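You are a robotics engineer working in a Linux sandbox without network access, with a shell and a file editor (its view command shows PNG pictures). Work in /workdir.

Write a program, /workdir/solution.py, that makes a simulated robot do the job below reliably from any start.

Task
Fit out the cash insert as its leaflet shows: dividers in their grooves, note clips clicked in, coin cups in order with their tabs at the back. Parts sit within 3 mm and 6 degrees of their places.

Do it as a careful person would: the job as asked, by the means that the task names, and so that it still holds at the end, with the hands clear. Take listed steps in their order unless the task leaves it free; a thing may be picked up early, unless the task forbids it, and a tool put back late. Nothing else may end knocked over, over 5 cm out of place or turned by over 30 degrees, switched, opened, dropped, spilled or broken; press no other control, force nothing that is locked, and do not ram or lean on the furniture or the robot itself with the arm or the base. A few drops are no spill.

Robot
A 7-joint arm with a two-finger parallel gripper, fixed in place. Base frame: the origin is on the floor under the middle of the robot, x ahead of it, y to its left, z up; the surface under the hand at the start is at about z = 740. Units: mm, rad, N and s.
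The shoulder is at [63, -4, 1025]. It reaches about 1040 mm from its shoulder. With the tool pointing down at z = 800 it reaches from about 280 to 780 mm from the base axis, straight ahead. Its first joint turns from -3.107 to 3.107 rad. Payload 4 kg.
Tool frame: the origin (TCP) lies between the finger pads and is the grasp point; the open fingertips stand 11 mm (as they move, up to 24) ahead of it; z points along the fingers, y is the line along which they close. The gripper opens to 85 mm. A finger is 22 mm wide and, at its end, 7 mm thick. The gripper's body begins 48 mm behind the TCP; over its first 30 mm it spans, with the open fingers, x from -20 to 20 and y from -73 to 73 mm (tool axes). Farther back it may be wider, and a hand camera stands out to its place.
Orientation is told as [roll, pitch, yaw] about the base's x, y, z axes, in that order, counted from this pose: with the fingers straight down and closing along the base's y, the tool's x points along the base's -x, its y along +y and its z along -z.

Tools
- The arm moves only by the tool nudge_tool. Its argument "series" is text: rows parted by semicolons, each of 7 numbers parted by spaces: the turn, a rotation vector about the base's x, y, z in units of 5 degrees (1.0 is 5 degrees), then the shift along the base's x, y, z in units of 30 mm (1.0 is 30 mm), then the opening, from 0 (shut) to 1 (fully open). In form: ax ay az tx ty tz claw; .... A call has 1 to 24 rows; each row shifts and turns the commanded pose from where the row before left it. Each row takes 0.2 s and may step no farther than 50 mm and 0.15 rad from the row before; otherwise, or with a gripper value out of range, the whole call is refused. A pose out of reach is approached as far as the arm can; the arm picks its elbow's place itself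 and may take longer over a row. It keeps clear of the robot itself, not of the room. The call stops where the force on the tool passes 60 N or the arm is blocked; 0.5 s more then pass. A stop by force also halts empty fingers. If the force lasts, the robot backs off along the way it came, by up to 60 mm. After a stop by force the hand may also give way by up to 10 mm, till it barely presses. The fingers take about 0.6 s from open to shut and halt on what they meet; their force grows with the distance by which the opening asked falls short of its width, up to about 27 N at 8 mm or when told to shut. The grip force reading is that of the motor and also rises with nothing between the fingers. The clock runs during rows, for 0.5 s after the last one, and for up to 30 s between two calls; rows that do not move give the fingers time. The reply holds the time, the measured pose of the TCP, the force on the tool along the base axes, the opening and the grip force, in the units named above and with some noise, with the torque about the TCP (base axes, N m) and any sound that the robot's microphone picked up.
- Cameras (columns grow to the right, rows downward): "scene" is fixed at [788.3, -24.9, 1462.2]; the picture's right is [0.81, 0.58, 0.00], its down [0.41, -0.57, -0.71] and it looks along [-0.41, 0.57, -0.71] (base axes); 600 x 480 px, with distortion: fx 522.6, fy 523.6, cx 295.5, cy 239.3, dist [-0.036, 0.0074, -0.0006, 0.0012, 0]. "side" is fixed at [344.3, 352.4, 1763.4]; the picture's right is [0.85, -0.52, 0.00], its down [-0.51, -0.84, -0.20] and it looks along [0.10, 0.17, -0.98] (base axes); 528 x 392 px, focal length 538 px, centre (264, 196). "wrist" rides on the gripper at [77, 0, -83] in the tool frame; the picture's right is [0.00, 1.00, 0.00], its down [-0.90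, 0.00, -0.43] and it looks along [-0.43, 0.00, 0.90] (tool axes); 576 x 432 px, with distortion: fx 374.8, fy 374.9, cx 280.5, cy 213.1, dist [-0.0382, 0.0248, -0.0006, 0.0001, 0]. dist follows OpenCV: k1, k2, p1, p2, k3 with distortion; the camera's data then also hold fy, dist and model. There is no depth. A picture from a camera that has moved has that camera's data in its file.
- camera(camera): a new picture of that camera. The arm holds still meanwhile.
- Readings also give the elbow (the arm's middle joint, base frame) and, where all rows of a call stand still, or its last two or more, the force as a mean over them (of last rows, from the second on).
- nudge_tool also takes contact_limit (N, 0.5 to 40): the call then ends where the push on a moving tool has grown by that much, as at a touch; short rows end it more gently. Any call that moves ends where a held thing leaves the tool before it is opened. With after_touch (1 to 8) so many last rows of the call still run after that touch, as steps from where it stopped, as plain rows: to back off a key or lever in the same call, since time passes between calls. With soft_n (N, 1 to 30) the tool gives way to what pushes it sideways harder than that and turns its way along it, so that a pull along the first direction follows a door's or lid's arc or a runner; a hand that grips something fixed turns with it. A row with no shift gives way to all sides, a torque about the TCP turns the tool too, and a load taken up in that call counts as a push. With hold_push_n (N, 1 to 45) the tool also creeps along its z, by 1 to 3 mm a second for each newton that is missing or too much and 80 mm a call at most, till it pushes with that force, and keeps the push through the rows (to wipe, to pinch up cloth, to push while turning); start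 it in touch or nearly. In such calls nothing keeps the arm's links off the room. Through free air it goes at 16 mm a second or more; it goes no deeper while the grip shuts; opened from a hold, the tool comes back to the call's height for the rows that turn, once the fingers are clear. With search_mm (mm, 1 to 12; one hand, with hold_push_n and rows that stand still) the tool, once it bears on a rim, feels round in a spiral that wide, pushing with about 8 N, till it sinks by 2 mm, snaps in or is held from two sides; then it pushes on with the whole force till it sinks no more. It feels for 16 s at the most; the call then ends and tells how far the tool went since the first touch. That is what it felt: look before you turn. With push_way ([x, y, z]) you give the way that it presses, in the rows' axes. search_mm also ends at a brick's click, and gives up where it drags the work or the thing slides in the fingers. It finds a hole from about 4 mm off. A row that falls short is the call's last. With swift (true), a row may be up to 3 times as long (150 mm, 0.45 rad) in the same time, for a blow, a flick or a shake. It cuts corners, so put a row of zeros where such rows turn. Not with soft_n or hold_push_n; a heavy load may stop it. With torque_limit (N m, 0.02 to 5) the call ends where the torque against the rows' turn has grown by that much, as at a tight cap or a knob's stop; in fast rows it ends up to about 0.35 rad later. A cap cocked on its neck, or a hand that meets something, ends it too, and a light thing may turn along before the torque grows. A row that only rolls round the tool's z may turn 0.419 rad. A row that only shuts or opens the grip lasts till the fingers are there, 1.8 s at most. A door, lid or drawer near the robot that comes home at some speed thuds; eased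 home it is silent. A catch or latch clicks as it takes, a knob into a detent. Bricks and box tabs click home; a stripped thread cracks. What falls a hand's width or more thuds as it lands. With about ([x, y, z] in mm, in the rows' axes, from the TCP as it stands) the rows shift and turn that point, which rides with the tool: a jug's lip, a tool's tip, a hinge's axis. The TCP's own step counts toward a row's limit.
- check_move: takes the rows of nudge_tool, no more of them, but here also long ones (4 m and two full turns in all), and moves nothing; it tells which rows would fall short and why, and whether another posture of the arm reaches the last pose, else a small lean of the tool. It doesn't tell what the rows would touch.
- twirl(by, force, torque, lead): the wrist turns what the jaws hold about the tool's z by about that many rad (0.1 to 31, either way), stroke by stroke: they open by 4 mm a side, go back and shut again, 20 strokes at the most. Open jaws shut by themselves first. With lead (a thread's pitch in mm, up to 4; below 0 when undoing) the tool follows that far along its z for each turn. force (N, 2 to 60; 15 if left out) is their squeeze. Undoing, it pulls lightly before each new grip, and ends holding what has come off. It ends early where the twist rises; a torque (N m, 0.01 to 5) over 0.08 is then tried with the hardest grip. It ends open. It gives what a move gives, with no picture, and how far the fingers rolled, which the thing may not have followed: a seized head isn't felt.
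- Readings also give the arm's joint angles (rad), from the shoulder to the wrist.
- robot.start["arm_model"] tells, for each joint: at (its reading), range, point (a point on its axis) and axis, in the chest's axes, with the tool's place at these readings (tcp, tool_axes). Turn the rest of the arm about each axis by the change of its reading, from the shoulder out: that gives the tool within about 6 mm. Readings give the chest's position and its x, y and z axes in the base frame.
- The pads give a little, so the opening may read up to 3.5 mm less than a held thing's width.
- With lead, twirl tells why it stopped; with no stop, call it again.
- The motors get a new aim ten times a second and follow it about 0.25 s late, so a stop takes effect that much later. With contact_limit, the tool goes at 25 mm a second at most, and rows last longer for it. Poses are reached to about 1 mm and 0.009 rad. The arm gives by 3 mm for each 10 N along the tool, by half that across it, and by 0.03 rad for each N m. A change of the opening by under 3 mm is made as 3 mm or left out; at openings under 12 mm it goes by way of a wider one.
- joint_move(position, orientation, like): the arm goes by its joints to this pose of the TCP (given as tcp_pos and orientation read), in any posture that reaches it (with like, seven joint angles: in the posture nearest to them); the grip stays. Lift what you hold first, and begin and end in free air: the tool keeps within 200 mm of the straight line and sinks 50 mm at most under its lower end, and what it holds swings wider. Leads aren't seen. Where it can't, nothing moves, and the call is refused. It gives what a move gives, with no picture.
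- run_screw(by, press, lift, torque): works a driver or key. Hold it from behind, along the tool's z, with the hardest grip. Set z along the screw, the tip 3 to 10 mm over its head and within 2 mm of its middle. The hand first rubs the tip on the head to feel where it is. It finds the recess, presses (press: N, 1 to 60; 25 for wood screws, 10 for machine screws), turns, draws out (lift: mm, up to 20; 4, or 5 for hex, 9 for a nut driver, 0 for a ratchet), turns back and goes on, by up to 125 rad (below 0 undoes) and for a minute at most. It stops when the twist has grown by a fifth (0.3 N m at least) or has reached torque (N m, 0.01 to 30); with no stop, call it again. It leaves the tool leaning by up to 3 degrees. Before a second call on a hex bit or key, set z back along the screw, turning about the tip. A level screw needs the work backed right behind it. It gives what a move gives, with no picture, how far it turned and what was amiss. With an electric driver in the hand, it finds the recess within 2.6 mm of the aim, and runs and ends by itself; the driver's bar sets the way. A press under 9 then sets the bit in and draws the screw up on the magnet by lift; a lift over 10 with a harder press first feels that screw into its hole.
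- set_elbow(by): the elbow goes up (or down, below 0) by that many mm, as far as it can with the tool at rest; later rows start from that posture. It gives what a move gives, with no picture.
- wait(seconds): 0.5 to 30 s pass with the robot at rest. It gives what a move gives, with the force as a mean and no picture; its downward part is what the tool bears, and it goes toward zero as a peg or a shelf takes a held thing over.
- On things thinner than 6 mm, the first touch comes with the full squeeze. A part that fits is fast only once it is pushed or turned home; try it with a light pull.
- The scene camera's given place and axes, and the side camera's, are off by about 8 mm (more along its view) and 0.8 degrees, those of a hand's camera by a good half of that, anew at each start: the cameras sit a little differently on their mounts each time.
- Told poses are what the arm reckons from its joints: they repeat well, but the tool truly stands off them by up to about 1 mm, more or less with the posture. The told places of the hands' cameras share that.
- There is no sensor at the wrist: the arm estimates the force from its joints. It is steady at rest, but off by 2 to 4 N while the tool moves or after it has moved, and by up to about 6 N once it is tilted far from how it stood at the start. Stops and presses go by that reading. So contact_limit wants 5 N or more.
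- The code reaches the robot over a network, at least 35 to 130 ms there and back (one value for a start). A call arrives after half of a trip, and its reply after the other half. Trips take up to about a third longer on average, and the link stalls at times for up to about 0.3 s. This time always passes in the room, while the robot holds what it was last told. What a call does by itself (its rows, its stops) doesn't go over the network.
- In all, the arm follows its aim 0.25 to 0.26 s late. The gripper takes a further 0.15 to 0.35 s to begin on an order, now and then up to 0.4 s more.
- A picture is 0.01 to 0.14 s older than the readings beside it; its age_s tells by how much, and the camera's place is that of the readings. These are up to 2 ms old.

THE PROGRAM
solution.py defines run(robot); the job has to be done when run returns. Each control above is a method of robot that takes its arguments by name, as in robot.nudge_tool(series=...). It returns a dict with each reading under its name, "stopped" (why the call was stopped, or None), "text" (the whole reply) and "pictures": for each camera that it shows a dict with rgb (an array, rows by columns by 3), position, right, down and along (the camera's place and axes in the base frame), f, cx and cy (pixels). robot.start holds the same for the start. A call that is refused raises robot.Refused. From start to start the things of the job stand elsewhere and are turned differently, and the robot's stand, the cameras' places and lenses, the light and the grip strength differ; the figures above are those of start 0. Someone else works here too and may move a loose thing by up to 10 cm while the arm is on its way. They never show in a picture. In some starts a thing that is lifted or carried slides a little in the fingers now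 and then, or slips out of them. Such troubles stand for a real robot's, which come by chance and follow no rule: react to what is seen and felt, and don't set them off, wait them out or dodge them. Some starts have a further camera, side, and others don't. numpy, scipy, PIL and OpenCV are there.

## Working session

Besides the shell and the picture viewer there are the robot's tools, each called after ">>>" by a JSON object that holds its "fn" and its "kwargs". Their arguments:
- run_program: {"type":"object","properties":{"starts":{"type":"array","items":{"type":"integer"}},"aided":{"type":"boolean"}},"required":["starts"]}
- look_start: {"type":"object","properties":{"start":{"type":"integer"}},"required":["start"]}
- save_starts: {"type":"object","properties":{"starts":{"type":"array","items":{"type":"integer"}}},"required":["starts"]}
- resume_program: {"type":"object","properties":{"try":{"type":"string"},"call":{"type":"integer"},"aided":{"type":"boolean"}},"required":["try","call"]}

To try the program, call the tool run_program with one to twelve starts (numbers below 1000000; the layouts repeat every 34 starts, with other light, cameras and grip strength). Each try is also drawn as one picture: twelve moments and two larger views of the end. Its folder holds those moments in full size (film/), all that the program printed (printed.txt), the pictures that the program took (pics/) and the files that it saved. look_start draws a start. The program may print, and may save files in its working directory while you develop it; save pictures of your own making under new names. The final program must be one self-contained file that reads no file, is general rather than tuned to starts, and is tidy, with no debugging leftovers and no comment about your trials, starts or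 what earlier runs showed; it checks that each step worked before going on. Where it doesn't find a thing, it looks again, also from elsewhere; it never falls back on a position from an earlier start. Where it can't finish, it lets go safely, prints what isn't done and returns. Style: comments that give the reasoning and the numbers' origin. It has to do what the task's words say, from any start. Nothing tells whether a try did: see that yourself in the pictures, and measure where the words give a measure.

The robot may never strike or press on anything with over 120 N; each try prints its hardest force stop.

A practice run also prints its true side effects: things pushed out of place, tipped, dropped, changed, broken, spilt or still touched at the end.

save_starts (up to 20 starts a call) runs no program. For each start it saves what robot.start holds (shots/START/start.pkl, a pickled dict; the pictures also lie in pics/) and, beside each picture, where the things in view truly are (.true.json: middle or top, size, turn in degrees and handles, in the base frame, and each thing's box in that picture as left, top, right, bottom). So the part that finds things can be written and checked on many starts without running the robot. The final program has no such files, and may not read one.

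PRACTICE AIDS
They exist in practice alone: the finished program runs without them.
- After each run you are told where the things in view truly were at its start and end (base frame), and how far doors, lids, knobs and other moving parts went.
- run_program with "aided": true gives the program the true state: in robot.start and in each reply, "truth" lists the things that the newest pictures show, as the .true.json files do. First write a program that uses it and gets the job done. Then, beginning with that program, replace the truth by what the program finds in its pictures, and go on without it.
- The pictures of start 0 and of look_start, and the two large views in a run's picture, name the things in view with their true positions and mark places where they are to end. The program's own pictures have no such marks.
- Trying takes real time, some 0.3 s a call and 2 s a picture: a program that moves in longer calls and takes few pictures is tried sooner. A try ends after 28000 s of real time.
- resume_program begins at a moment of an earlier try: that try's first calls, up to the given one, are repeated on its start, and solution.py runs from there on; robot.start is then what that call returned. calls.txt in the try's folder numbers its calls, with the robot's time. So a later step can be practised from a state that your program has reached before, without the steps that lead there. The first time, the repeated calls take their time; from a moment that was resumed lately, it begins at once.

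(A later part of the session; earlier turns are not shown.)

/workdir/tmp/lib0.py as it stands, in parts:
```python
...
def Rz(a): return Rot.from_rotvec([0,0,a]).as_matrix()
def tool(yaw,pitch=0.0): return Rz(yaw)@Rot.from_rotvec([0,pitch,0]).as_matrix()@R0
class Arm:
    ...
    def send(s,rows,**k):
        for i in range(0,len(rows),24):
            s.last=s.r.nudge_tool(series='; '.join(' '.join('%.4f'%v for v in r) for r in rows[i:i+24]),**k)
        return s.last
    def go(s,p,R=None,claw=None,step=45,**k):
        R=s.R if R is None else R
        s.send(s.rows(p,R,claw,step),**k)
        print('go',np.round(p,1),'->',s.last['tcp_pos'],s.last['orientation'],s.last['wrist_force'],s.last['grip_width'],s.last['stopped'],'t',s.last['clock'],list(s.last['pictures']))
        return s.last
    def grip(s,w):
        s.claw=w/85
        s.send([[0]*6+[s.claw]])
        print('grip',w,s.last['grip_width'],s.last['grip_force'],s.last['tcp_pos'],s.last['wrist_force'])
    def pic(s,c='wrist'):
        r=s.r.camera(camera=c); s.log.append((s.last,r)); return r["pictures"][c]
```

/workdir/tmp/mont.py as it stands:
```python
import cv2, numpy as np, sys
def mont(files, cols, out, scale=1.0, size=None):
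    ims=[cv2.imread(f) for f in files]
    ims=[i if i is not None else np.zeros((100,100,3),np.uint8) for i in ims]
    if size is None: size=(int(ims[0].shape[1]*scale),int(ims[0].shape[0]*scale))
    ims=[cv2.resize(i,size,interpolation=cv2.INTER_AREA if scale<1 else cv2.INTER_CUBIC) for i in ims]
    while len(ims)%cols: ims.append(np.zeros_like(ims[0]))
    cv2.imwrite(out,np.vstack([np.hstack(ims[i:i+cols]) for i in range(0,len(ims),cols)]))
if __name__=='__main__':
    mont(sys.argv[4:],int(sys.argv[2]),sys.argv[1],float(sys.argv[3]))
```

View /workdir/tmp/a.png

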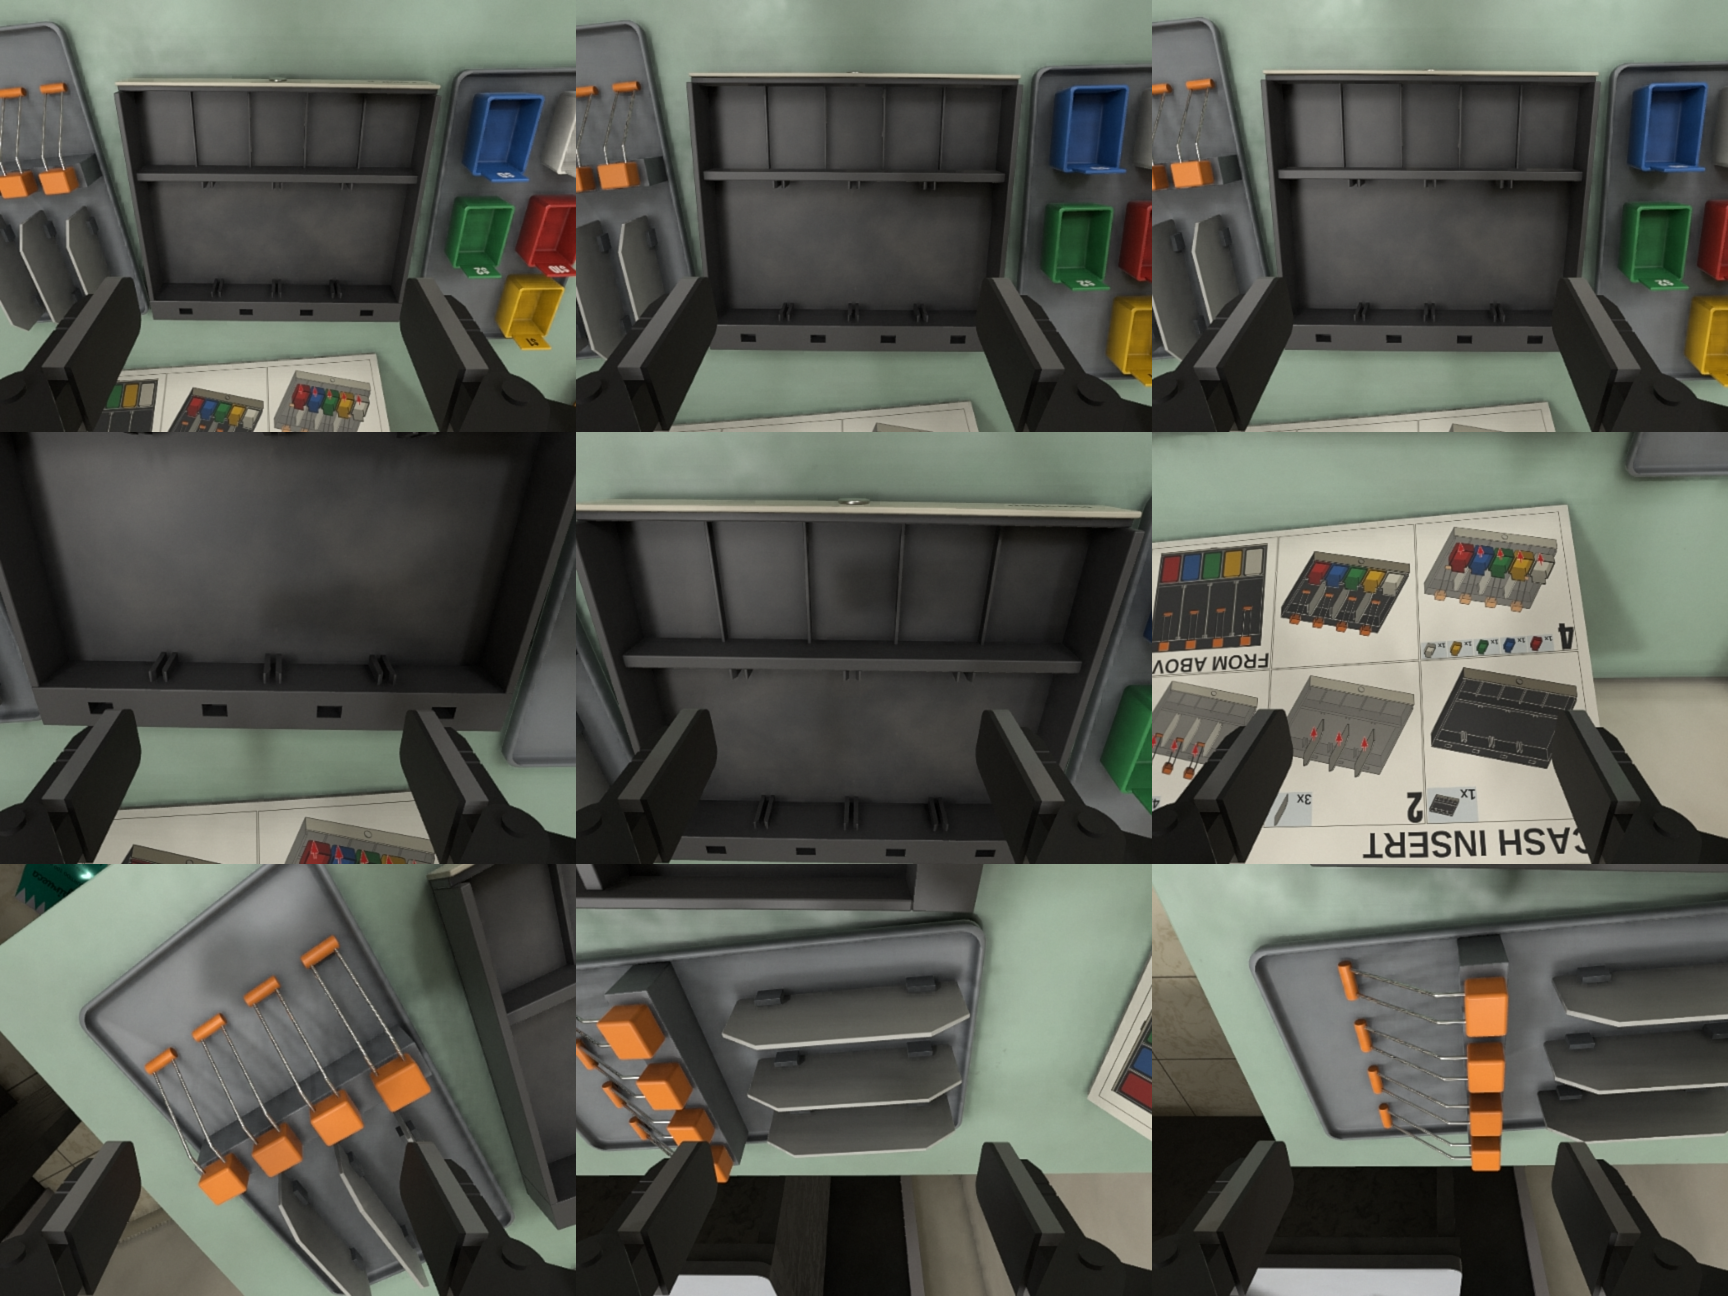

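View /workdir/tmp/b.png

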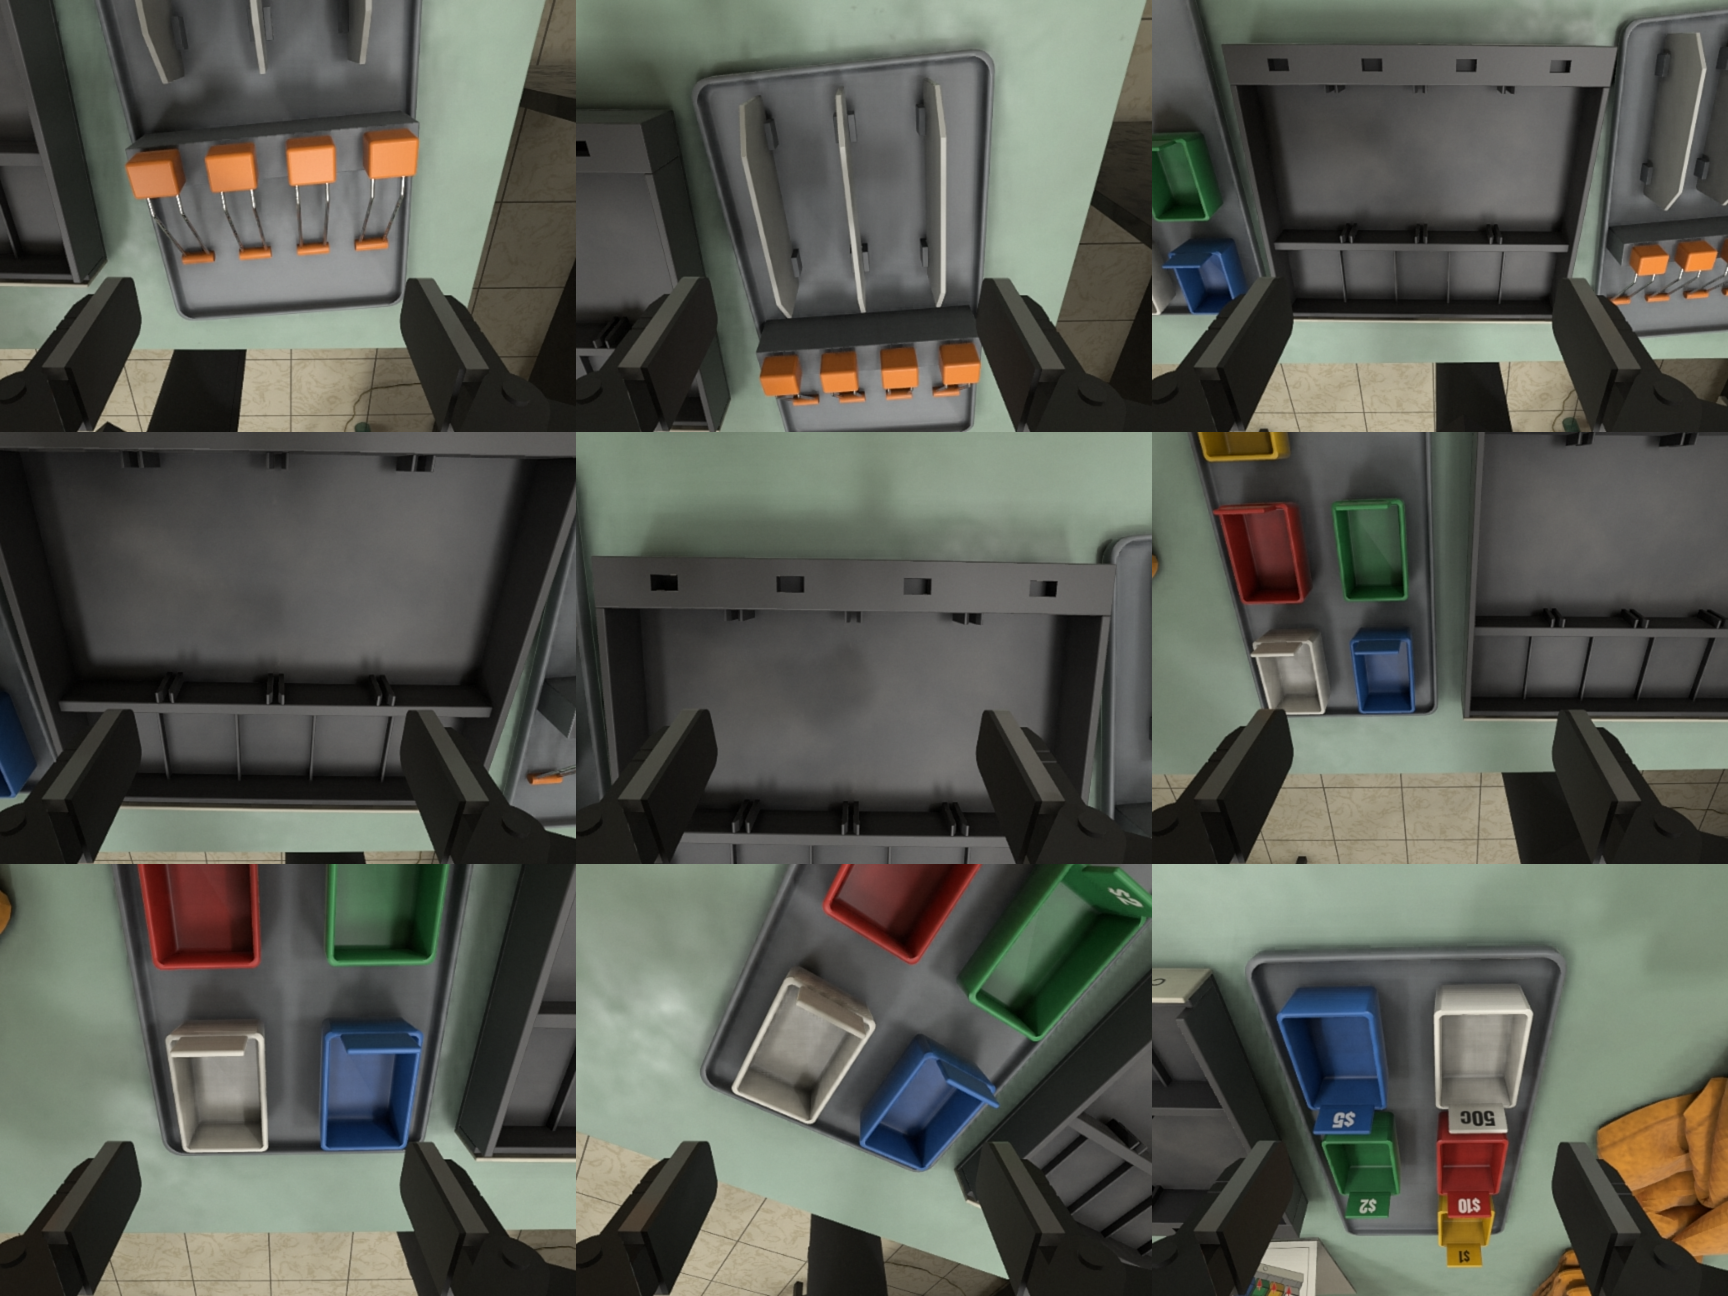

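View /workdir/runs/005_start0/film.png

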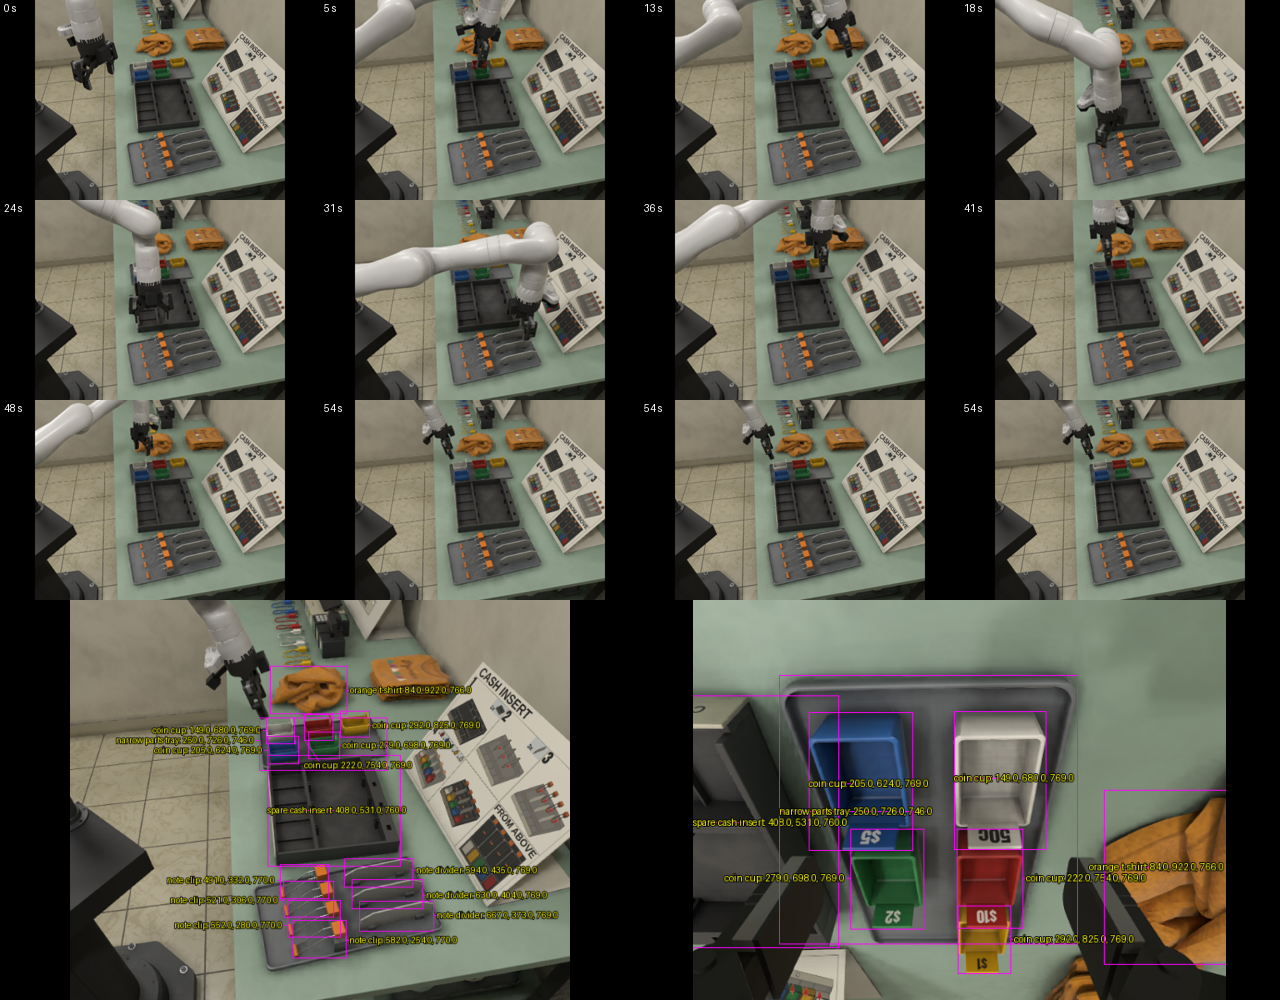

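```bash
cd /workdir; ls runs/005_start0/film; python3 - <<'E'
import cv2,pickle
im=cv2.imread('runs/005_start0/pics/015_wrist.png')
im=cv2.rotate(im,cv2.ROTATE_180)[:380,100:]
cv2.imwrite('tmp/a.png',cv2.resize(im,None,fx=3,fy=3,interpolation=cv2.INTER_CUBIC))
L=pickle.load(open('runs/005_start0/log.pkl','rb'))
print(L[0][1].keys()); print(L[0][1]['truth']); print(L[5][1]['truth'])
E
```

```text
00_0s.png
01_5s.png
02_13s.png
03_18s.png
04_24s.png
05_31s.png
06_36s.png
07_41s.png
08_48s.png
09_54s.png
10_54s.png
11_54s.png
dict_keys(['stopped', 'text', 'taken', 'truth', 'pictures'])
[{'name': 'spare cash insert', 'centre': [408.0, 531.0, 760.0], 'size': [276.0, 253.0, 40.0], 'yaw': -46.0, 'tilt': 0, 'foot_top_z': [740.0, 780.0]}, {'name': 'note divider', 'centre': [594.0, 435.0, 769.0], 'size': [3.0, 135.0, 50.0], 'yaw': -40.0, 'tilt': 0, 'foot_top_z': [744.0, 794.0]}, {'name': 'note divider', 'centre': [630.0, 404.0, 769.0], 'size': [3.0, 135.0, 50.0], 'yaw': -40.0, 'tilt': 0, 'foot_top_z': [744.0, 794.0]}, {'name': 'note divider', 'centre': [667.0, 373.0, 769.0], 'size': [3.0, 135.0, 50.0], 'yaw': -40.0, 'tilt': 0, 'foot_top_z': [744.0, 794.0]}, {'name': 'coin cup', 'centre': [149.0, 680.0, 769.0], 'size': [50.0, 72.0, 50.0], 'yaw': -45.0, 'tilt': 0, 'foot_top_z': [744.0, 794.0]}, {'name': 'coin cup', 'centre': [292.0, 825.0, 769.0], 'size': [50.0, 72.0, 50.0], 'yaw': -45.0, 'tilt': 0, 'foot_top_z': [744.0, 794.0]}, {'name': 'coin cup', 'centre': [279.0, 698.0, 769.0], 'size': [50.0, 72.0, 50.0], 'yaw': -45.0, 'tilt': 0, 'foot_top_z': [744.0, 794.0]}, {'name': 'coin cup', 'centre': [205.0, 624.0, 769.0], 'size': [50.0, 72.0, 50.0], 'yaw': -45.0, 'tilt': 0, 'foot_top_z': [744.0, 794.0]}, {'name': 'coin cup', 'centre': [222.0, 754.0, 769.0], 'size': [50.0, 72.0, 50.0],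 'yaw': -45.0, 'tilt': 0, 'foot_top_z': [744.0, 794.0]}, {'name': 'note clip', 'centre': [491.0, 332.0, 770.0], 'size': [24.0, 92.0, 48.0], 'yaw': -40.0, 'tilt': 3, 'foot_top_z': [744.0, 797.0]}, {'name': 'note clip', 'centre': [521.0, 306.0, 770.0], 'size': [24.0, 92.0, 48.0], 'yaw': -40.0, 'tilt': 3, 'foot_top_z': [744.0, 797.0]}, {'name': 'note clip', 'centre': [552.0, 280.0, 770.0], 'size': [24.0, 92.0, 48.0], 'yaw': -40.0, 'tilt': 3, 'foot_top_z': [744.0, 797.0]}, {'name': 'note clip', 'centre': [582.0, 254.0, 770.0], 'size': [24.0, 92.0, 48.0], 'yaw': -40.0, 'tilt': 3, 'foot_top_z': [744.0, 797.0]}, {'name': 'narrow parts tray', 'centre': [579.0, 343.0, 759.0], 'size': [170.0, 320.0, 38.0], 'yaw': -40.0, 'tilt': 0, 'foot_top_z': [740.0, 778.0]}, {'name': 'narrow parts tray', 'centre': [250.0, 726.0, 746.0], 'size': [170.0, 320.0, 12.0], 'yaw': -45.0, 'tilt': 0, 'foot_top_z': [740.0, 752.0]}]
[{'name': 'spare cash insert', 'centre': [408.0, 531.0, 760.0], 'size': [276.0, 253.0, 40.0], 'yaw': -46.0, 'tilt': 0, 'foot_top_z': [740.0, 780.0]}, {'name': 'note divider', 'centre': [594.0, 435.0, 769.0], 'size': [3.0, 135.0, 50.0], 'yaw': -40.0, 'tilt': 0, 'foot_top_z': [744.0, 794.0]}, {'name': 'note divider', 'centre': [630.0, 404.0, 769.0], 'size': [3.0, 135.0, 50.0], 'yaw': -40.0, 'tilt': 0, 'foot_top_z': [744.0, 794.0]}, {'name': 'note divider', 'centre': [667.0, 373.0, 769.0], 'size': [3.0, 135.0, 50.0], 'yaw': -40.0, 'tilt': 0, 'foot_top_z': [744.0, 794.0]}, {'name': 'coin cup', 'centre': [149.0, 680.0, 769.0], 'size': [50.0, 72.0, 50.0], 'yaw': -45.0, 'tilt': 0, 'foot_top_z': [744.0, 794.0]}, {'name': 'coin cup', 'centre': [292.0, 825.0, 769.0], 'size': [50.0, 72.0, 50.0], 'yaw': -45.0, 'tilt': 0, 'foot_top_z': [744.0, 794.0]}, {'name': 'coin cup', 'centre': [279.0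, 698.0, 769.0], 'size': [50.0, 72.0, 50.0], 'yaw': -45.0, 'tilt': 0, 'foot_top_z': [744.0, 794.0]}, {'name': 'coin cup', 'centre': [205.0, 624.0, 769.0], 'size': [50.0, 72.0, 50.0], 'yaw': -45.0, 'tilt': 0, 'foot_top_z': [744.0, 794.0]}, {'name': 'coin cup', 'centre': [222.0, 754.0, 769.0], 'size': [50.0, 72.0, 50.0], 'yaw': -45.0, 'tilt': 0, 'foot_top_z': [744.0, 794.0]}, {'name': 'note clip', 'centre': [491.0, 332.0, 770.0], 'size': [24.0, 92.0, 48.0], 'yaw': -40.0, 'tilt': 3, 'foot_top_z': [744.0, 797.0]}, {'name': 'note clip', 'centre': [521.0, 306.0, 770.0], 'size': [24.0, 92.0, 48.0], 'yaw': -40.0, 'tilt': 3, 'foot_top_z': [744.0, 797.0]}, {'name': 'note clip', 'centre': [552.0, 280.0, 770.0], 'size': [24.0, 92.0, 48.0], 'yaw': -40.0, 'tilt': 3, 'foot_top_z': [744.0, 797.0]}, {'name': 'note clip', 'centre': [582.0, 254.0, 770.0], 'size': [24.0, 92.0, 48.0], 'yaw': -40.0, 'tilt': 3, 'foot_top_z': [744.0, 797.0]}, {'name': 'cash insert leaflet', 'centre': [694.0, 708.0, 873.0], 'size': [420.0, 193.0, 265.0], 'yaw': -40.0, 'tilt': 0, 'foot_top_z': [740.0, 1005.0]}, {'name': 'narrow parts tray', 'centre': [250.0, 726.0, 746.0], 'size': [170.0, 320.0, 12.0], 'yaw': -45.0, 'tilt': 0, 'foot_top_z': [740.0, 752.0]}, {'name': 'narrow parts tray', 'centre': [579.0, 343.0, 759.0], 'size': [170.0, 320.0, 38.0], 'yaw': -40.0, 'tilt': 0, 'foot_top_z': [740.0, 778.0]}]
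```

View /workdir/tmp/a.png

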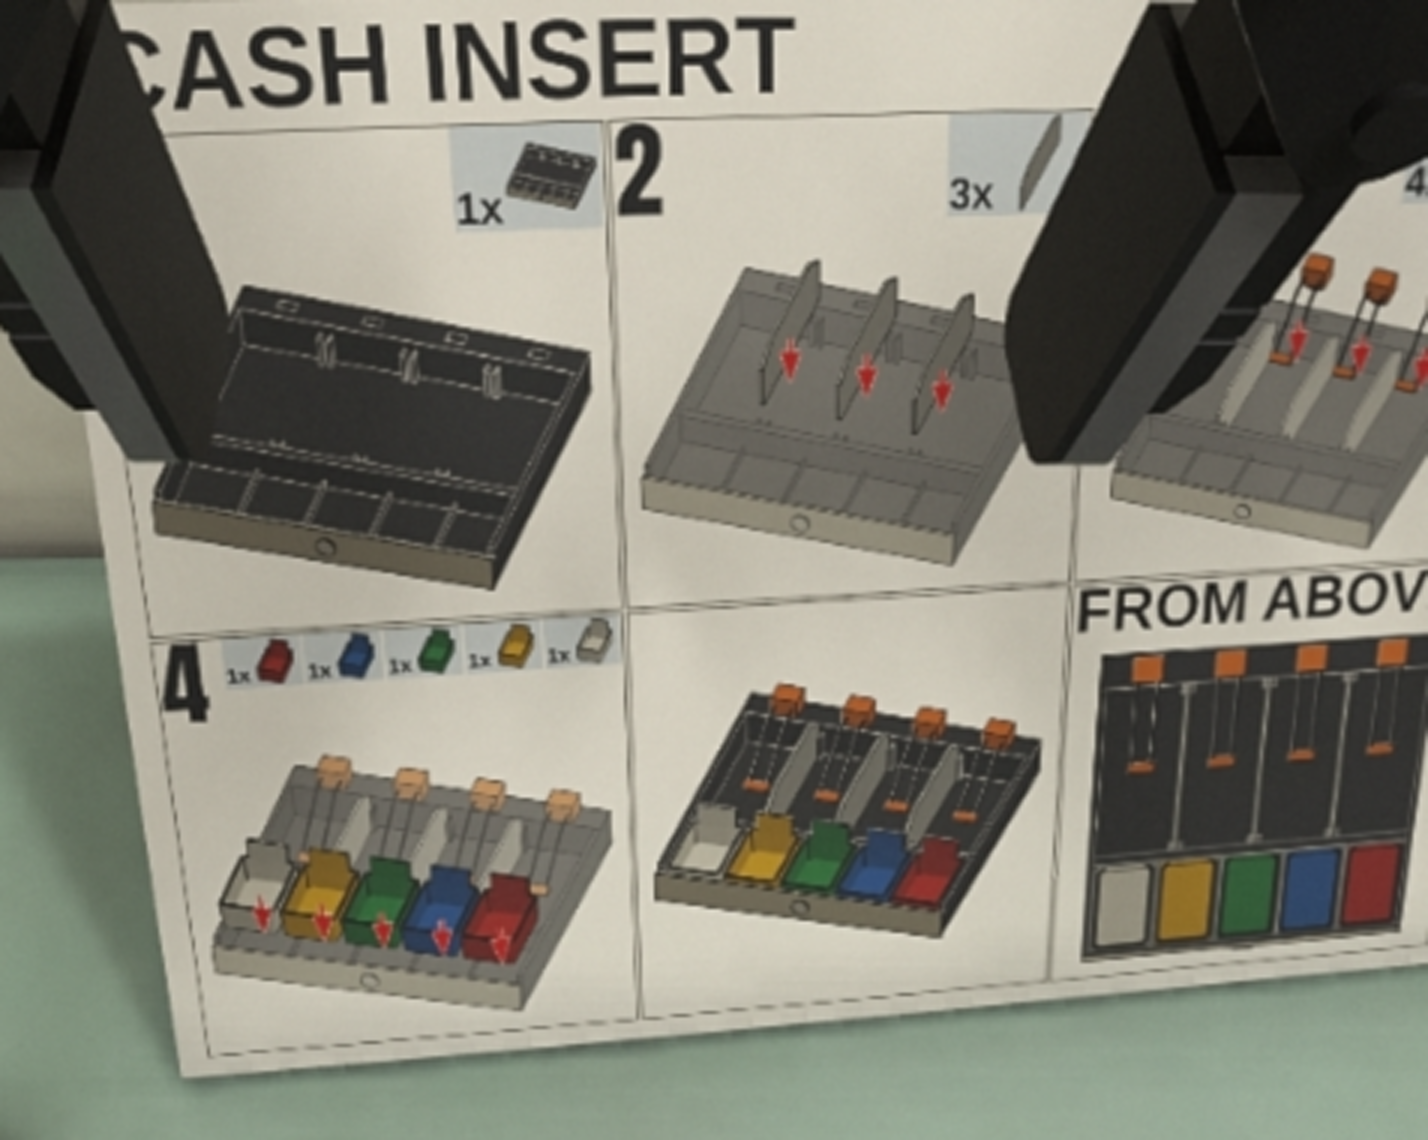

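```bash
cd /workdir; cat > tmp/crop.py <<'E'
import cv2,numpy as np
def crop(f,x0,y0,w,h,s,gamma=1.0):
    im=cv2.imread(f)[y0:y0+h,x0:x0+w]
    im=cv2.resize(im,None,fx=s,fy=s,interpolation=cv2.INTER_CUBIC)
    return (255*(im/255.)**gamma).astype(np.uint8)
E
python3 - <<'E'
import sys; sys.path.insert(0,'tmp')
from crop import *
d='runs/005_start0/pics/'
a=crop(d+'010_wrist.png',130,205,180,100,4,0.55)
b=crop(d+'036_wrist.png',140,225,180,100,4,0.55)
c=crop(d+'038_wrist.png',130,125,180,100,4,0.55)
e=crop(d+'012_wrist.png',130,190,180,100,4,0.55)
f=crop(d+'021_wrist.png',10,90,180,100,4,0.7)
g=crop(d+'021_wrist.png',230,100,180,100,4,0.7)
cv2.imwrite('tmp/a.png',np.vstack([np.hstack([a,b]),np.hstack([c,e]),np.hstack([f,g])]))
E
```

```text
(no output)
```

View /workdir/tmp/a.png

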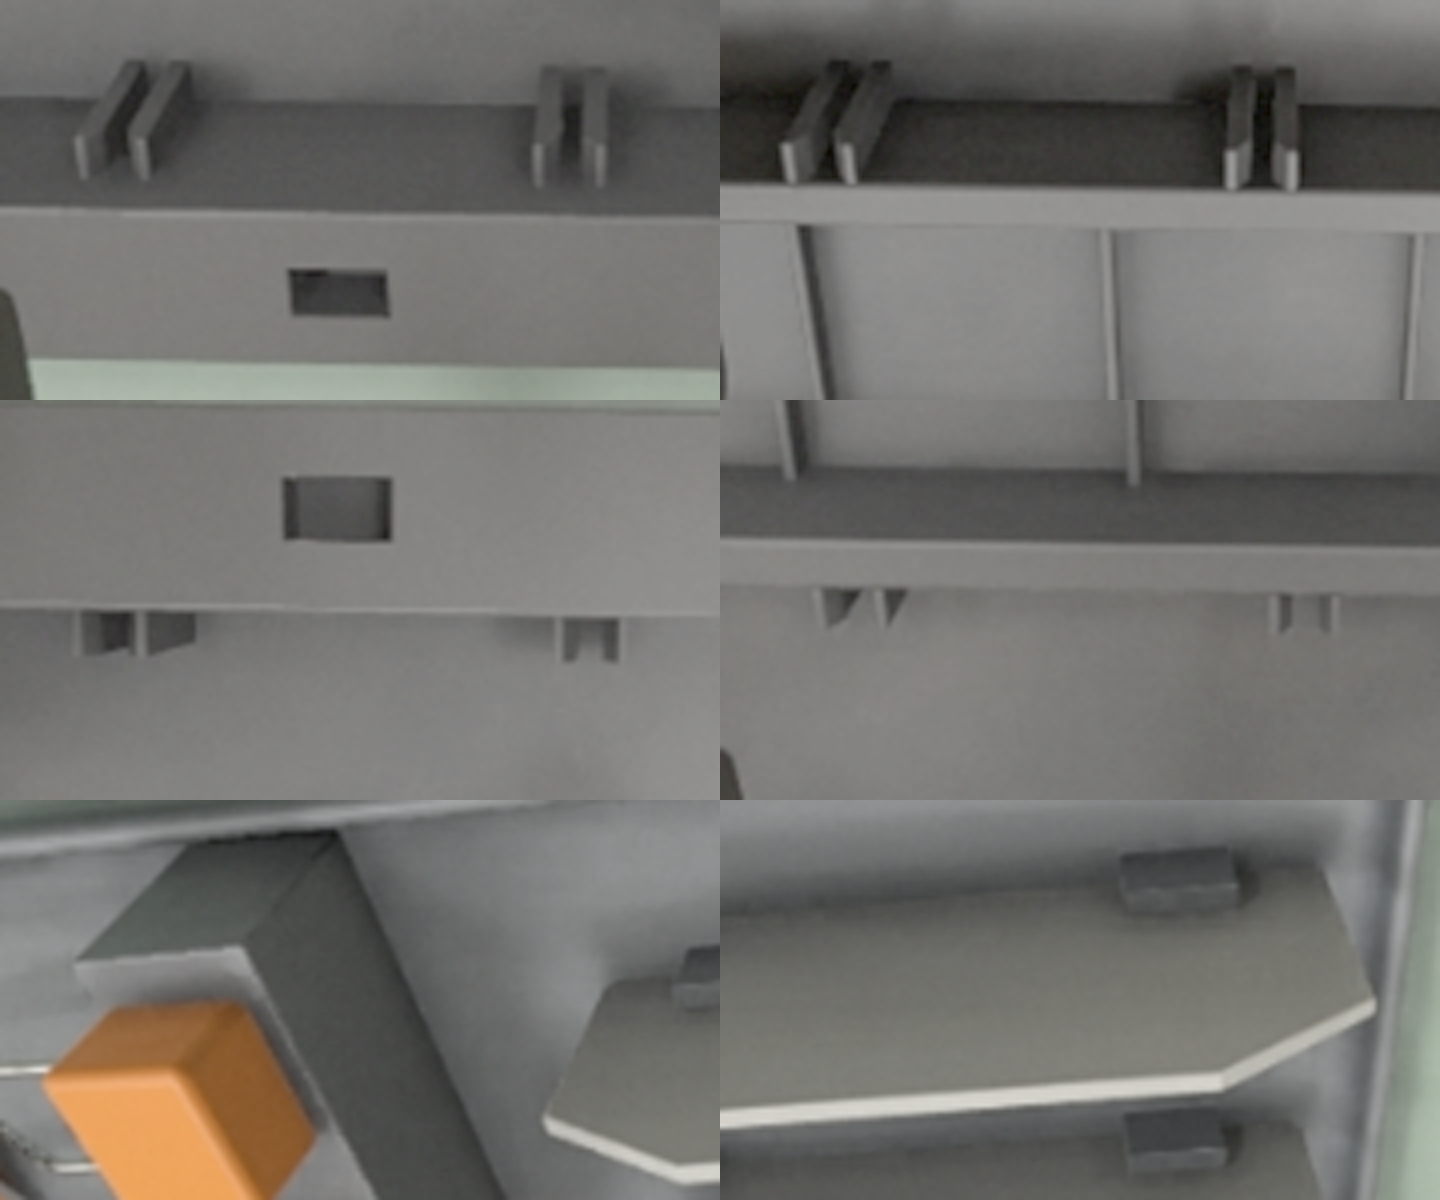

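```bash
cd /workdir; cat tmp/lib0.py > solution.py; cat >> solution.py <<'E'
def run(robot):
    a=Arm(robot)
    T=robot.start['truth']
    ins=[t for t in T if 'insert' in t['name']][0]
    c=np.array(ins['centre']); yaw=np.radians(ins['yaw']+90)
    b=np.array([np.cos(yaw),np.sin(yaw),0]); r=np.array([np.sin(yaw),-np.cos(yaw),0]); up=np.array([0,0,1.])
    def view(target,yaw,pitch,dist,roll=0):
        R=tool(yaw,pitch)@Rot.from_rotvec([roll,0,0]).as_matrix()
        along=R@np.array([-0.43,0,0.903]); cam=np.array(target)-along*dist
        p=cam-R@np.array([77,0,-83])
        a.go(p,R); a.last=robot.wait(seconds=0.5); print('   ',a.last['tcp_pos'],a.last['orientation']); a.pic(); print(a.last['joint angles'])
        return p,R
    y2=yaw-np.pi
    a.go([350,400,1000],tool(-1.2))
    p,R=view(c,y2,0.44,330)
    for k in range(3):
        a.go(p,R)
    for k in range(3):
        a.go(a.p+[0.3,0,0],R)
    for k in range(2):
        a.send([[0]*6+[1]]); print(a.last['tcp_pos'],a.last['orientation'])
    view(c+b*100+up*20,y2,0.44,150)
    view(c+b*100+up*20,y2,0.8,170)
    view(c-b*70+up*10,y2,0.44,160)
    view(c-b*70+up*10,y2,0.0,180)
    view(c-b*70+up*10+r*100,y2+1.0,0.0,180)
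    view(c,y2+1.57,0.0,300)
    view(c+r*90,y2+1.57,0.3,180)
    view(c+b*100+up*20,y2+1.57,0.0,170,-0.0)
    a.go([350,400,1000],tool(y2))
    view(c,y2-1.57,0.0,300)
    a.go([350,400,1000],tool(y2))
    # fingers over the bare bench
    a.go(c+b*190-r*0+up*120,tool(y2,0.75)); a.pic()
    a.go([200,500,900],tool(y2,0.44));
    for w in (85,60,40,30,20,0):
        a.grip(w); a.pic()
    a.grip(34)
    cl=[t for t in T if 'clip' in t['name']][0]
    cy=np.radians(cl['yaw']+90); cb=np.array([np.cos(cy),np.sin(cy),0])
    head=np.array(cl['centre'])+cb*34; head[2]=797
    R=tool(cy-np.pi,0.3)
    a.go(head+up*100,R); a.pic()
    a.go(head+up*30,R); a.pic()
    a.go(head-up*3,R,contact_limit=8); a.pic()
    a.grip(0); a.pic()
    a.go(head+up*30,R,step=10); a.pic()
    a.go(head+up*150,R); a.pic()
    cam=robot.start['pictures']['scene']
    q=cam['position']+cam['along']*260
    print(robot.check_move(series='0 0 0 %f %f %f 0'%tuple((q-a.p)/30))['text'])
    R2=tool(-2.3,1.2)
    a.go([480,150,1200],R2); a.pic('scene')
    a.go(q+up*20,R2); a.pic('scene'); a.pic()
    a.go(q+up*20,tool(-2.3,0.9)); a.pic('scene')
    a.go(q+up*20,tool(-2.3,0.9)@Rz(1.2)); a.pic('scene')
    pickle.dump(a.log,open('log.pkl','wb'))
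E
```

```text
(no output)
```

>>> {"fn": "run_program", "kwargs": {"starts": [0], "aided": true}}

```text
start 0: the program ran to its end; ended at 86 s after 79 calls; force stops 0; side effects: cash clip is still touched; picture: runs/006_start0/film.png
truly, at the start (base frame, mm): spare cash insert middle [408.0, 531.0, 760.0], turned -46.0 degrees; note divider middle [594.0, 435.0, 769.0], turned -40.0 degrees; note divider middle [630.0, 404.0, 769.0], turned -40.0 degrees; note divider middle [667.0, 373.0, 769.0], turned -40.0 degrees; coin cup middle [149.0, 680.0, 769.0], turned -45.0 degrees; coin cup middle [292.0, 825.0, 769.0], turned -45.0 degrees; coin cup middle [279.0, 698.0, 769.0], turned -45.0 degrees; coin cup middle [205.0, 624.0, 769.0], turned -45.0 degrees; coin cup middle [222.0, 754.0, 769.0], turned -45.0 degrees; note clip middle [491.0, 332.0, 770.0], turned -40.0 degrees; note clip middle [521.0, 306.0, 770.0], turned -40.0 degrees; note clip middle [552.0, 280.0, 770.0], turned -40.0 degrees; note clip middle [582.0, 254.0, 770.0], turned -40.0 degrees; narrow parts tray middle [579.0, 343.0, 759.0], turned -40.0 degrees
truly, at the end (base frame, mm): spare cash insert middle [408.0, 531.0, 760.0], turned -46.0 degrees; note divider middle [595.0, 436.0, 769.0], turned -40.0 degrees; note divider middle [631.0, 405.0, 769.0], turned -41.0 degrees; note divider middle [668.0, 374.0, 769.0], turned -41.0 degrees; coin cup middle [149.0, 680.0, 769.0], turned -45.0 degrees; coin cup middle [292.0, 825.0, 769.0], turned -45.0 degrees; coin cup middle [279.0, 698.0, 769.0], turned -45.0 degrees; coin cup middle [205.0, 624.0, 769.0], turned -45.0 degrees; coin cup middle [222.0, 754.0, 769.0], turned -45.0 degrees; note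 clip middle [656.0, 157.0, 1272.0], turned -99.0 degrees; note clip middle [520.0, 308.0, 770.0], turned -42.0 degrees; note clip middle [550.0, 282.0, 770.0], turned -42.0 degrees; note clip middle [581.0, 255.0, 770.0], turned -42.0 degrees
 0.014, -0.806]
[0.939, 1.381, -0.197, 0.024, 0.183, 1.733, 1.389]
go [ 350  400 1000] -> [350.8, 398.4, 998.8] [0.002, 0.005, -2.379] [-0.3, 1.0, -0.6] 85.3 None t 42.1 []
go [444.2 493.6 947.9] -> [444.4, 494.3, 950.0] [0.0, -0.003, 2.341] [-0.6, 0.0, -0.2] 85.3 None t 45.2 []
    [444.4, 494.1, 949.6] [0.0, -0.003, 2.344]
[1.061, 0.857, 0.407, 0.881, -0.309, 1.452, -1.546]
go [ 350  400 1000] -> [350.0, 400.5, 999.8] [-0.002, 0.005, -2.374] [1.1, 1.5, -0.2] 85.3 None t 49.5 []
go [544.7 663.  880. ] -> [543.8, 663.3, 879.8] [0.005, 0.74, -2.368] [1.7, -1.5, 3.6] 85.3 None t 51.9 []
go [200 500 900] -> [200.8, 499.2, 899.4] [-0.003, 0.452, -2.381] [0.8, -0.3, 2.6] 85.3 None t 55.4 []
grip 85 85.3 0.1 [200.2, 500.2, 899.3] [0.9, 0.3, 2.7]
grip 60 60.1 0.0 [200.2, 500.2, 899.2] [1.0, 0.3, 2.6]
grip 40 40.0 0.0 [200.2, 500.2, 899.2] [1.0, 0.1, 2.7]
grip 30 30.0 0.0 [200.2, 500.2, 899.2] [1.1, 0.2, 2.7]
grip 20 20.0 0.2 [200.2, 500.2, 899.3] [0.9, 0.2, 2.7]
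grip 0 0.0 20.2 [200.2, 500.2, 899.3] [1.0, 0.3, 2.6]
grip 34 34.0 0.0 [200.2, 500.2, 899.2] [1.0, 0.2, 2.7]
go [512.9 358.  897. ] -> [513.1, 357.7, 897.0] [-0.005, 0.295, -2.269] [-0.2, 1.1, 1.2] 34.0 None t 67.3 []
go [512.9 358.  827. ] -> [512.7, 358.3, 827.1] [0.007, 0.302, -2.269] [0.2, -0.1, 1.1] 34.0 None t 69.3 []
go [512.9 358.  794. ] -> [513.1, 359.4, 803.2] [0.009, 0.305, -2.269] [-0.7, -0.6, 2.6] 34.0 stopped in row 1: the force on the tool changed by as much as was asked; the commanded pose now lies on the row's line, as far along as the tool got t 71.6 []
grip 0 23.9 26.8 [512.3, 359.3, 804.4] [-0.1, 0.7, 2.6]
go [512.9 358.  827. ] -> [513.2, 357.2, 826.6] [-0.002, 0.3, -2.265] [0.0, 0.8, -2.5] 23.9 None t 74.6 []
go [512.9 358.  947. ] -> [513.2, 358.1, 945.6] [0.007, 0.298, -2.272] [-0.2, -0.4, 1.3] 23.9 None t 76.0 []
would fall short: row 1 (row 1: joint 4, 6 at its end (1 is at the shoulder); short by 70.0 mm and 0.0 rad; no clear posture reaches the last pose from here; it does with the tool turned by [0.401, -0.332, 0.0] rad about the base axes)
go [ 480  150 1200] -> [480.5, 150.3, 1201.2] [0.023, 1.204, -2.28] [0.7, -1.0, 2.9] 23.9 None t 79.3 []
go [ 680.5  124.6 1298.8] -> [680.9, 124.7, 1298.3] [-0.008, 1.201, -2.306] [1.1, -0.6, 3.3] 23.9 None t 81.4 []
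go [ 680.5  124.6 1298.8] -> [680.3, 124.6, 1298.9] [-0.007, 0.897, -2.302] [1.2, -0.7, 1.7] 23.9 None t 83.0 []
go [ 680.5  124.6 1298.8] -> [679.8, 124.9, 1298.5] [-0.864, 0.288, 2.649] [2.2, -1.4, 1.6] 23.9 None t 85.7 []
```

```bash
cd /workdir; head -42 runs/006_start0/printed.txt; ls runs/006_start0/pics/*.png | xargs -n1 basename | tr '\n' ' '; python3 tmp/mont.py tmp/a.png 3 1 $(ls runs/006_start0/pics/*wrist.png | head -13 | tail -12);  python3 tmp/mont.py tmp/b.png 4 0.8 $(ls runs/006_start0/pics/*wrist.png | tail -11) $(ls runs/006_start0/pics/*scene.png | tail -4)
```

```text
go [ 350  400 1000] -> [349.3, 400.2, 1000.2] [-0.004, 0.0, -1.204] [0.6, -1.6, 1.1] 85.3 None t 2.4 []
go [384.4 508.2 982.2] -> [384.7, 507.8, 982.5] [0.005, 0.436, -2.374] [-0.1, -1.1, 0.5] 85.3 None t 4.8 []
    [384.7, 508.0, 982.6] [0.005, 0.438, -2.368]
[1.311, 0.487, 0.375, 1.55, -0.099, 0.707, -0.182]
go [384.4 508.2 982.2] -> [384.7, 507.8, 981.3] [0.005, 0.436, -2.37] [0.8, -0.6, 0.9] 85.3 None t 7.0 []
go [384.4 508.2 982.2] -> [384.1, 508.6, 982.4] [-0.002, 0.447, -2.382] [0.3, -0.9, 0.7] 85.3 None t 7.9 []
go [384.4 508.2 982.2] -> [384.9, 507.7, 982.3] [-0.004, 0.438, -2.373] [0.5, -0.4, 1.8] 85.3 None t 8.7 []
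go [385.2 507.7 982.3] -> [384.8, 507.7, 982.3] [-0.004, 0.438, -2.373] [0.5, -0.2, 1.8] 85.3 None t 9.6 []
go [385.1 507.7 982.3] -> [384.6, 507.8, 982.3] [0.007, 0.445, -2.368] [1.1, -0.3, 0.8] 85.3 None t 10.4 []
go [384.9 507.8 982.3] -> [385.7, 508.6, 982.8] [-0.003, 0.438, -2.382] [0.5, 0.1, 0.9] 85.3 None t 11.3 []
[385.6, 508.5, 982.5] [-0.003, 0.438, -2.382]
[385.6, 508.5, 982.6] [-0.003, 0.438, -2.382]
go [455.7 577.1 822.1] -> [456.1, 576.8, 822.0] [0.0, 0.441, -2.374] [0.4, -0.9, 3.1] 85.3 None t 14.6 []
    [455.4, 576.4, 821.7] [0.0, 0.443, -2.372]
[1.164, 0.88, 0.281, 1.372, -0.223, 0.485, -0.086]
go [441.6 563.4 826.3] -> [441.6, 563.9, 826.6] [0.002, 0.794, -2.37] [2.1, -0.8, 1.8] 85.3 None t 17.3 []
    [441.2, 563.7, 826.2] [0.002, 0.794, -2.37]
[1.26, 0.827, 0.29, 1.798, -0.246, -0.222, -0.113]
go [333.5 459.  822.1] -> [333.5, 458.8, 822.8] [-0.002, 0.449, -2.381] [0.3, 0.2, 0.8] 85.3 None t 20.2 []
    [333.9, 458.9, 822.4] [0.0, 0.449, -2.381]
[1.346, 0.625, 0.323, 1.986, -0.257, 0.136, -0.112]
go [357.9 482.7 849.5] -> [357.7, 482.0, 850.1] [0.003, -0.004, -2.369] [-2.5, -0.9, -1.3] 85.3 None t 23.1 []
    [357.7, 481.9, 849.7] [0.001, -0.004, -2.369]
[1.079, 0.787, 0.115, 1.326, -0.093, 1.037, -0.176]
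go [427.  410.8 849.5] -> [428.1, 411.1, 850.0] [0.0, -0.002, -1.372] [-0.1, 0.2, 1.0] 85.3 None t 26.9 []
    [427.6, 411.3, 849.9] [-0.002, -0.004, -1.372]
[0.75, 0.766, -0.159, 1.386, 0.133, 1.002, 0.831]
go [371.9 568.4 947.9] -> [371.3, 568.0, 947.2] [0.0, 0.002, -0.803] [-0.7, -0.1, 0.6] 85.3 None t 29.8 []
    [371.5, 567.7, 947.5] [0.002, 0.003, -0.804]
[0.974, 0.934, -0.29, 0.728, 0.23, 1.499, 1.171]
go [486.6 449.6 836.1] -> [486.5, 451.2, 835.9] [0.0, 0.299, -0.801] [0.0, 1.6, -0.7] 85.3 None t 33.5 []
    [486.5, 451.2, 836.0] [0.0, 0.299, -0.801]
[0.485, 0.991, -0.421, 1.072, 0.054, 1.134, 1.59]
go [482.6 597.7 850.5] -> [482.5, 587.8, 849.5] [0.002, 0.014, -0.806] [-0.7, 0.9, 0.6] 85.3 None t 37.5 []
    [482.5, 588.0, 849.9] [0.002, 0.014, -0.806]
[0.939, 1.381, -0.197, 0.024, 0.183, 1.733, 1.389]
go [ 350  400 1000] -> [350.8, 398.4, 998.8] [0.002, 0.005, -2.379] [-0.3, 1.0, -0.6] 85.3 None t 42.1 []
go [444.2 493.6 947.9] -> [444.4, 494.3, 950.0] [0.0, -0.003, 2.341] [-0.6, 0.0, -0.2] 85.3 None t 45.2 []
    [444.4, 494.1, 949.6] [0.0, -0.003, 2.344]
[1.061, 0.857, 0.407, 0.881, -0.309, 1.452, -1.546]
go [ 350  400 1000] -> [350.0, 400.5, 999.8] [-0.002, 0.005, -2.374] [1.1, 1.5, -0.2] 85.3 None t 49.5 []
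go [544.7 663.  880. ] -> [543.8, 663.3, 879.8] [0.005, 0.74, -2.368] [1.7, -1.5, 3.6] 85.3 None t 51.9 []
000_scene.png 000_side.png 000_wrist.png 005_wrist.png 017_wrist.png 021_wrist.png 024_wrist.png 028_wrist.png 031_wrist.png 035_wrist.png 039_wrist.png 043_wrist.png 048_wrist.png 052_wrist.png 055_wrist.png 058_wrist.png 060_wrist.png 062_wrist.png 064_wrist.png 067_wrist.png 070_wrist.png 073_wrist.png 075_wrist.png 077_wrist.png 080_wrist.png 082_wrist.png 085_scene.png 087_scene.png 088_wrist.png 090_scene.png 092_scene.png 
```

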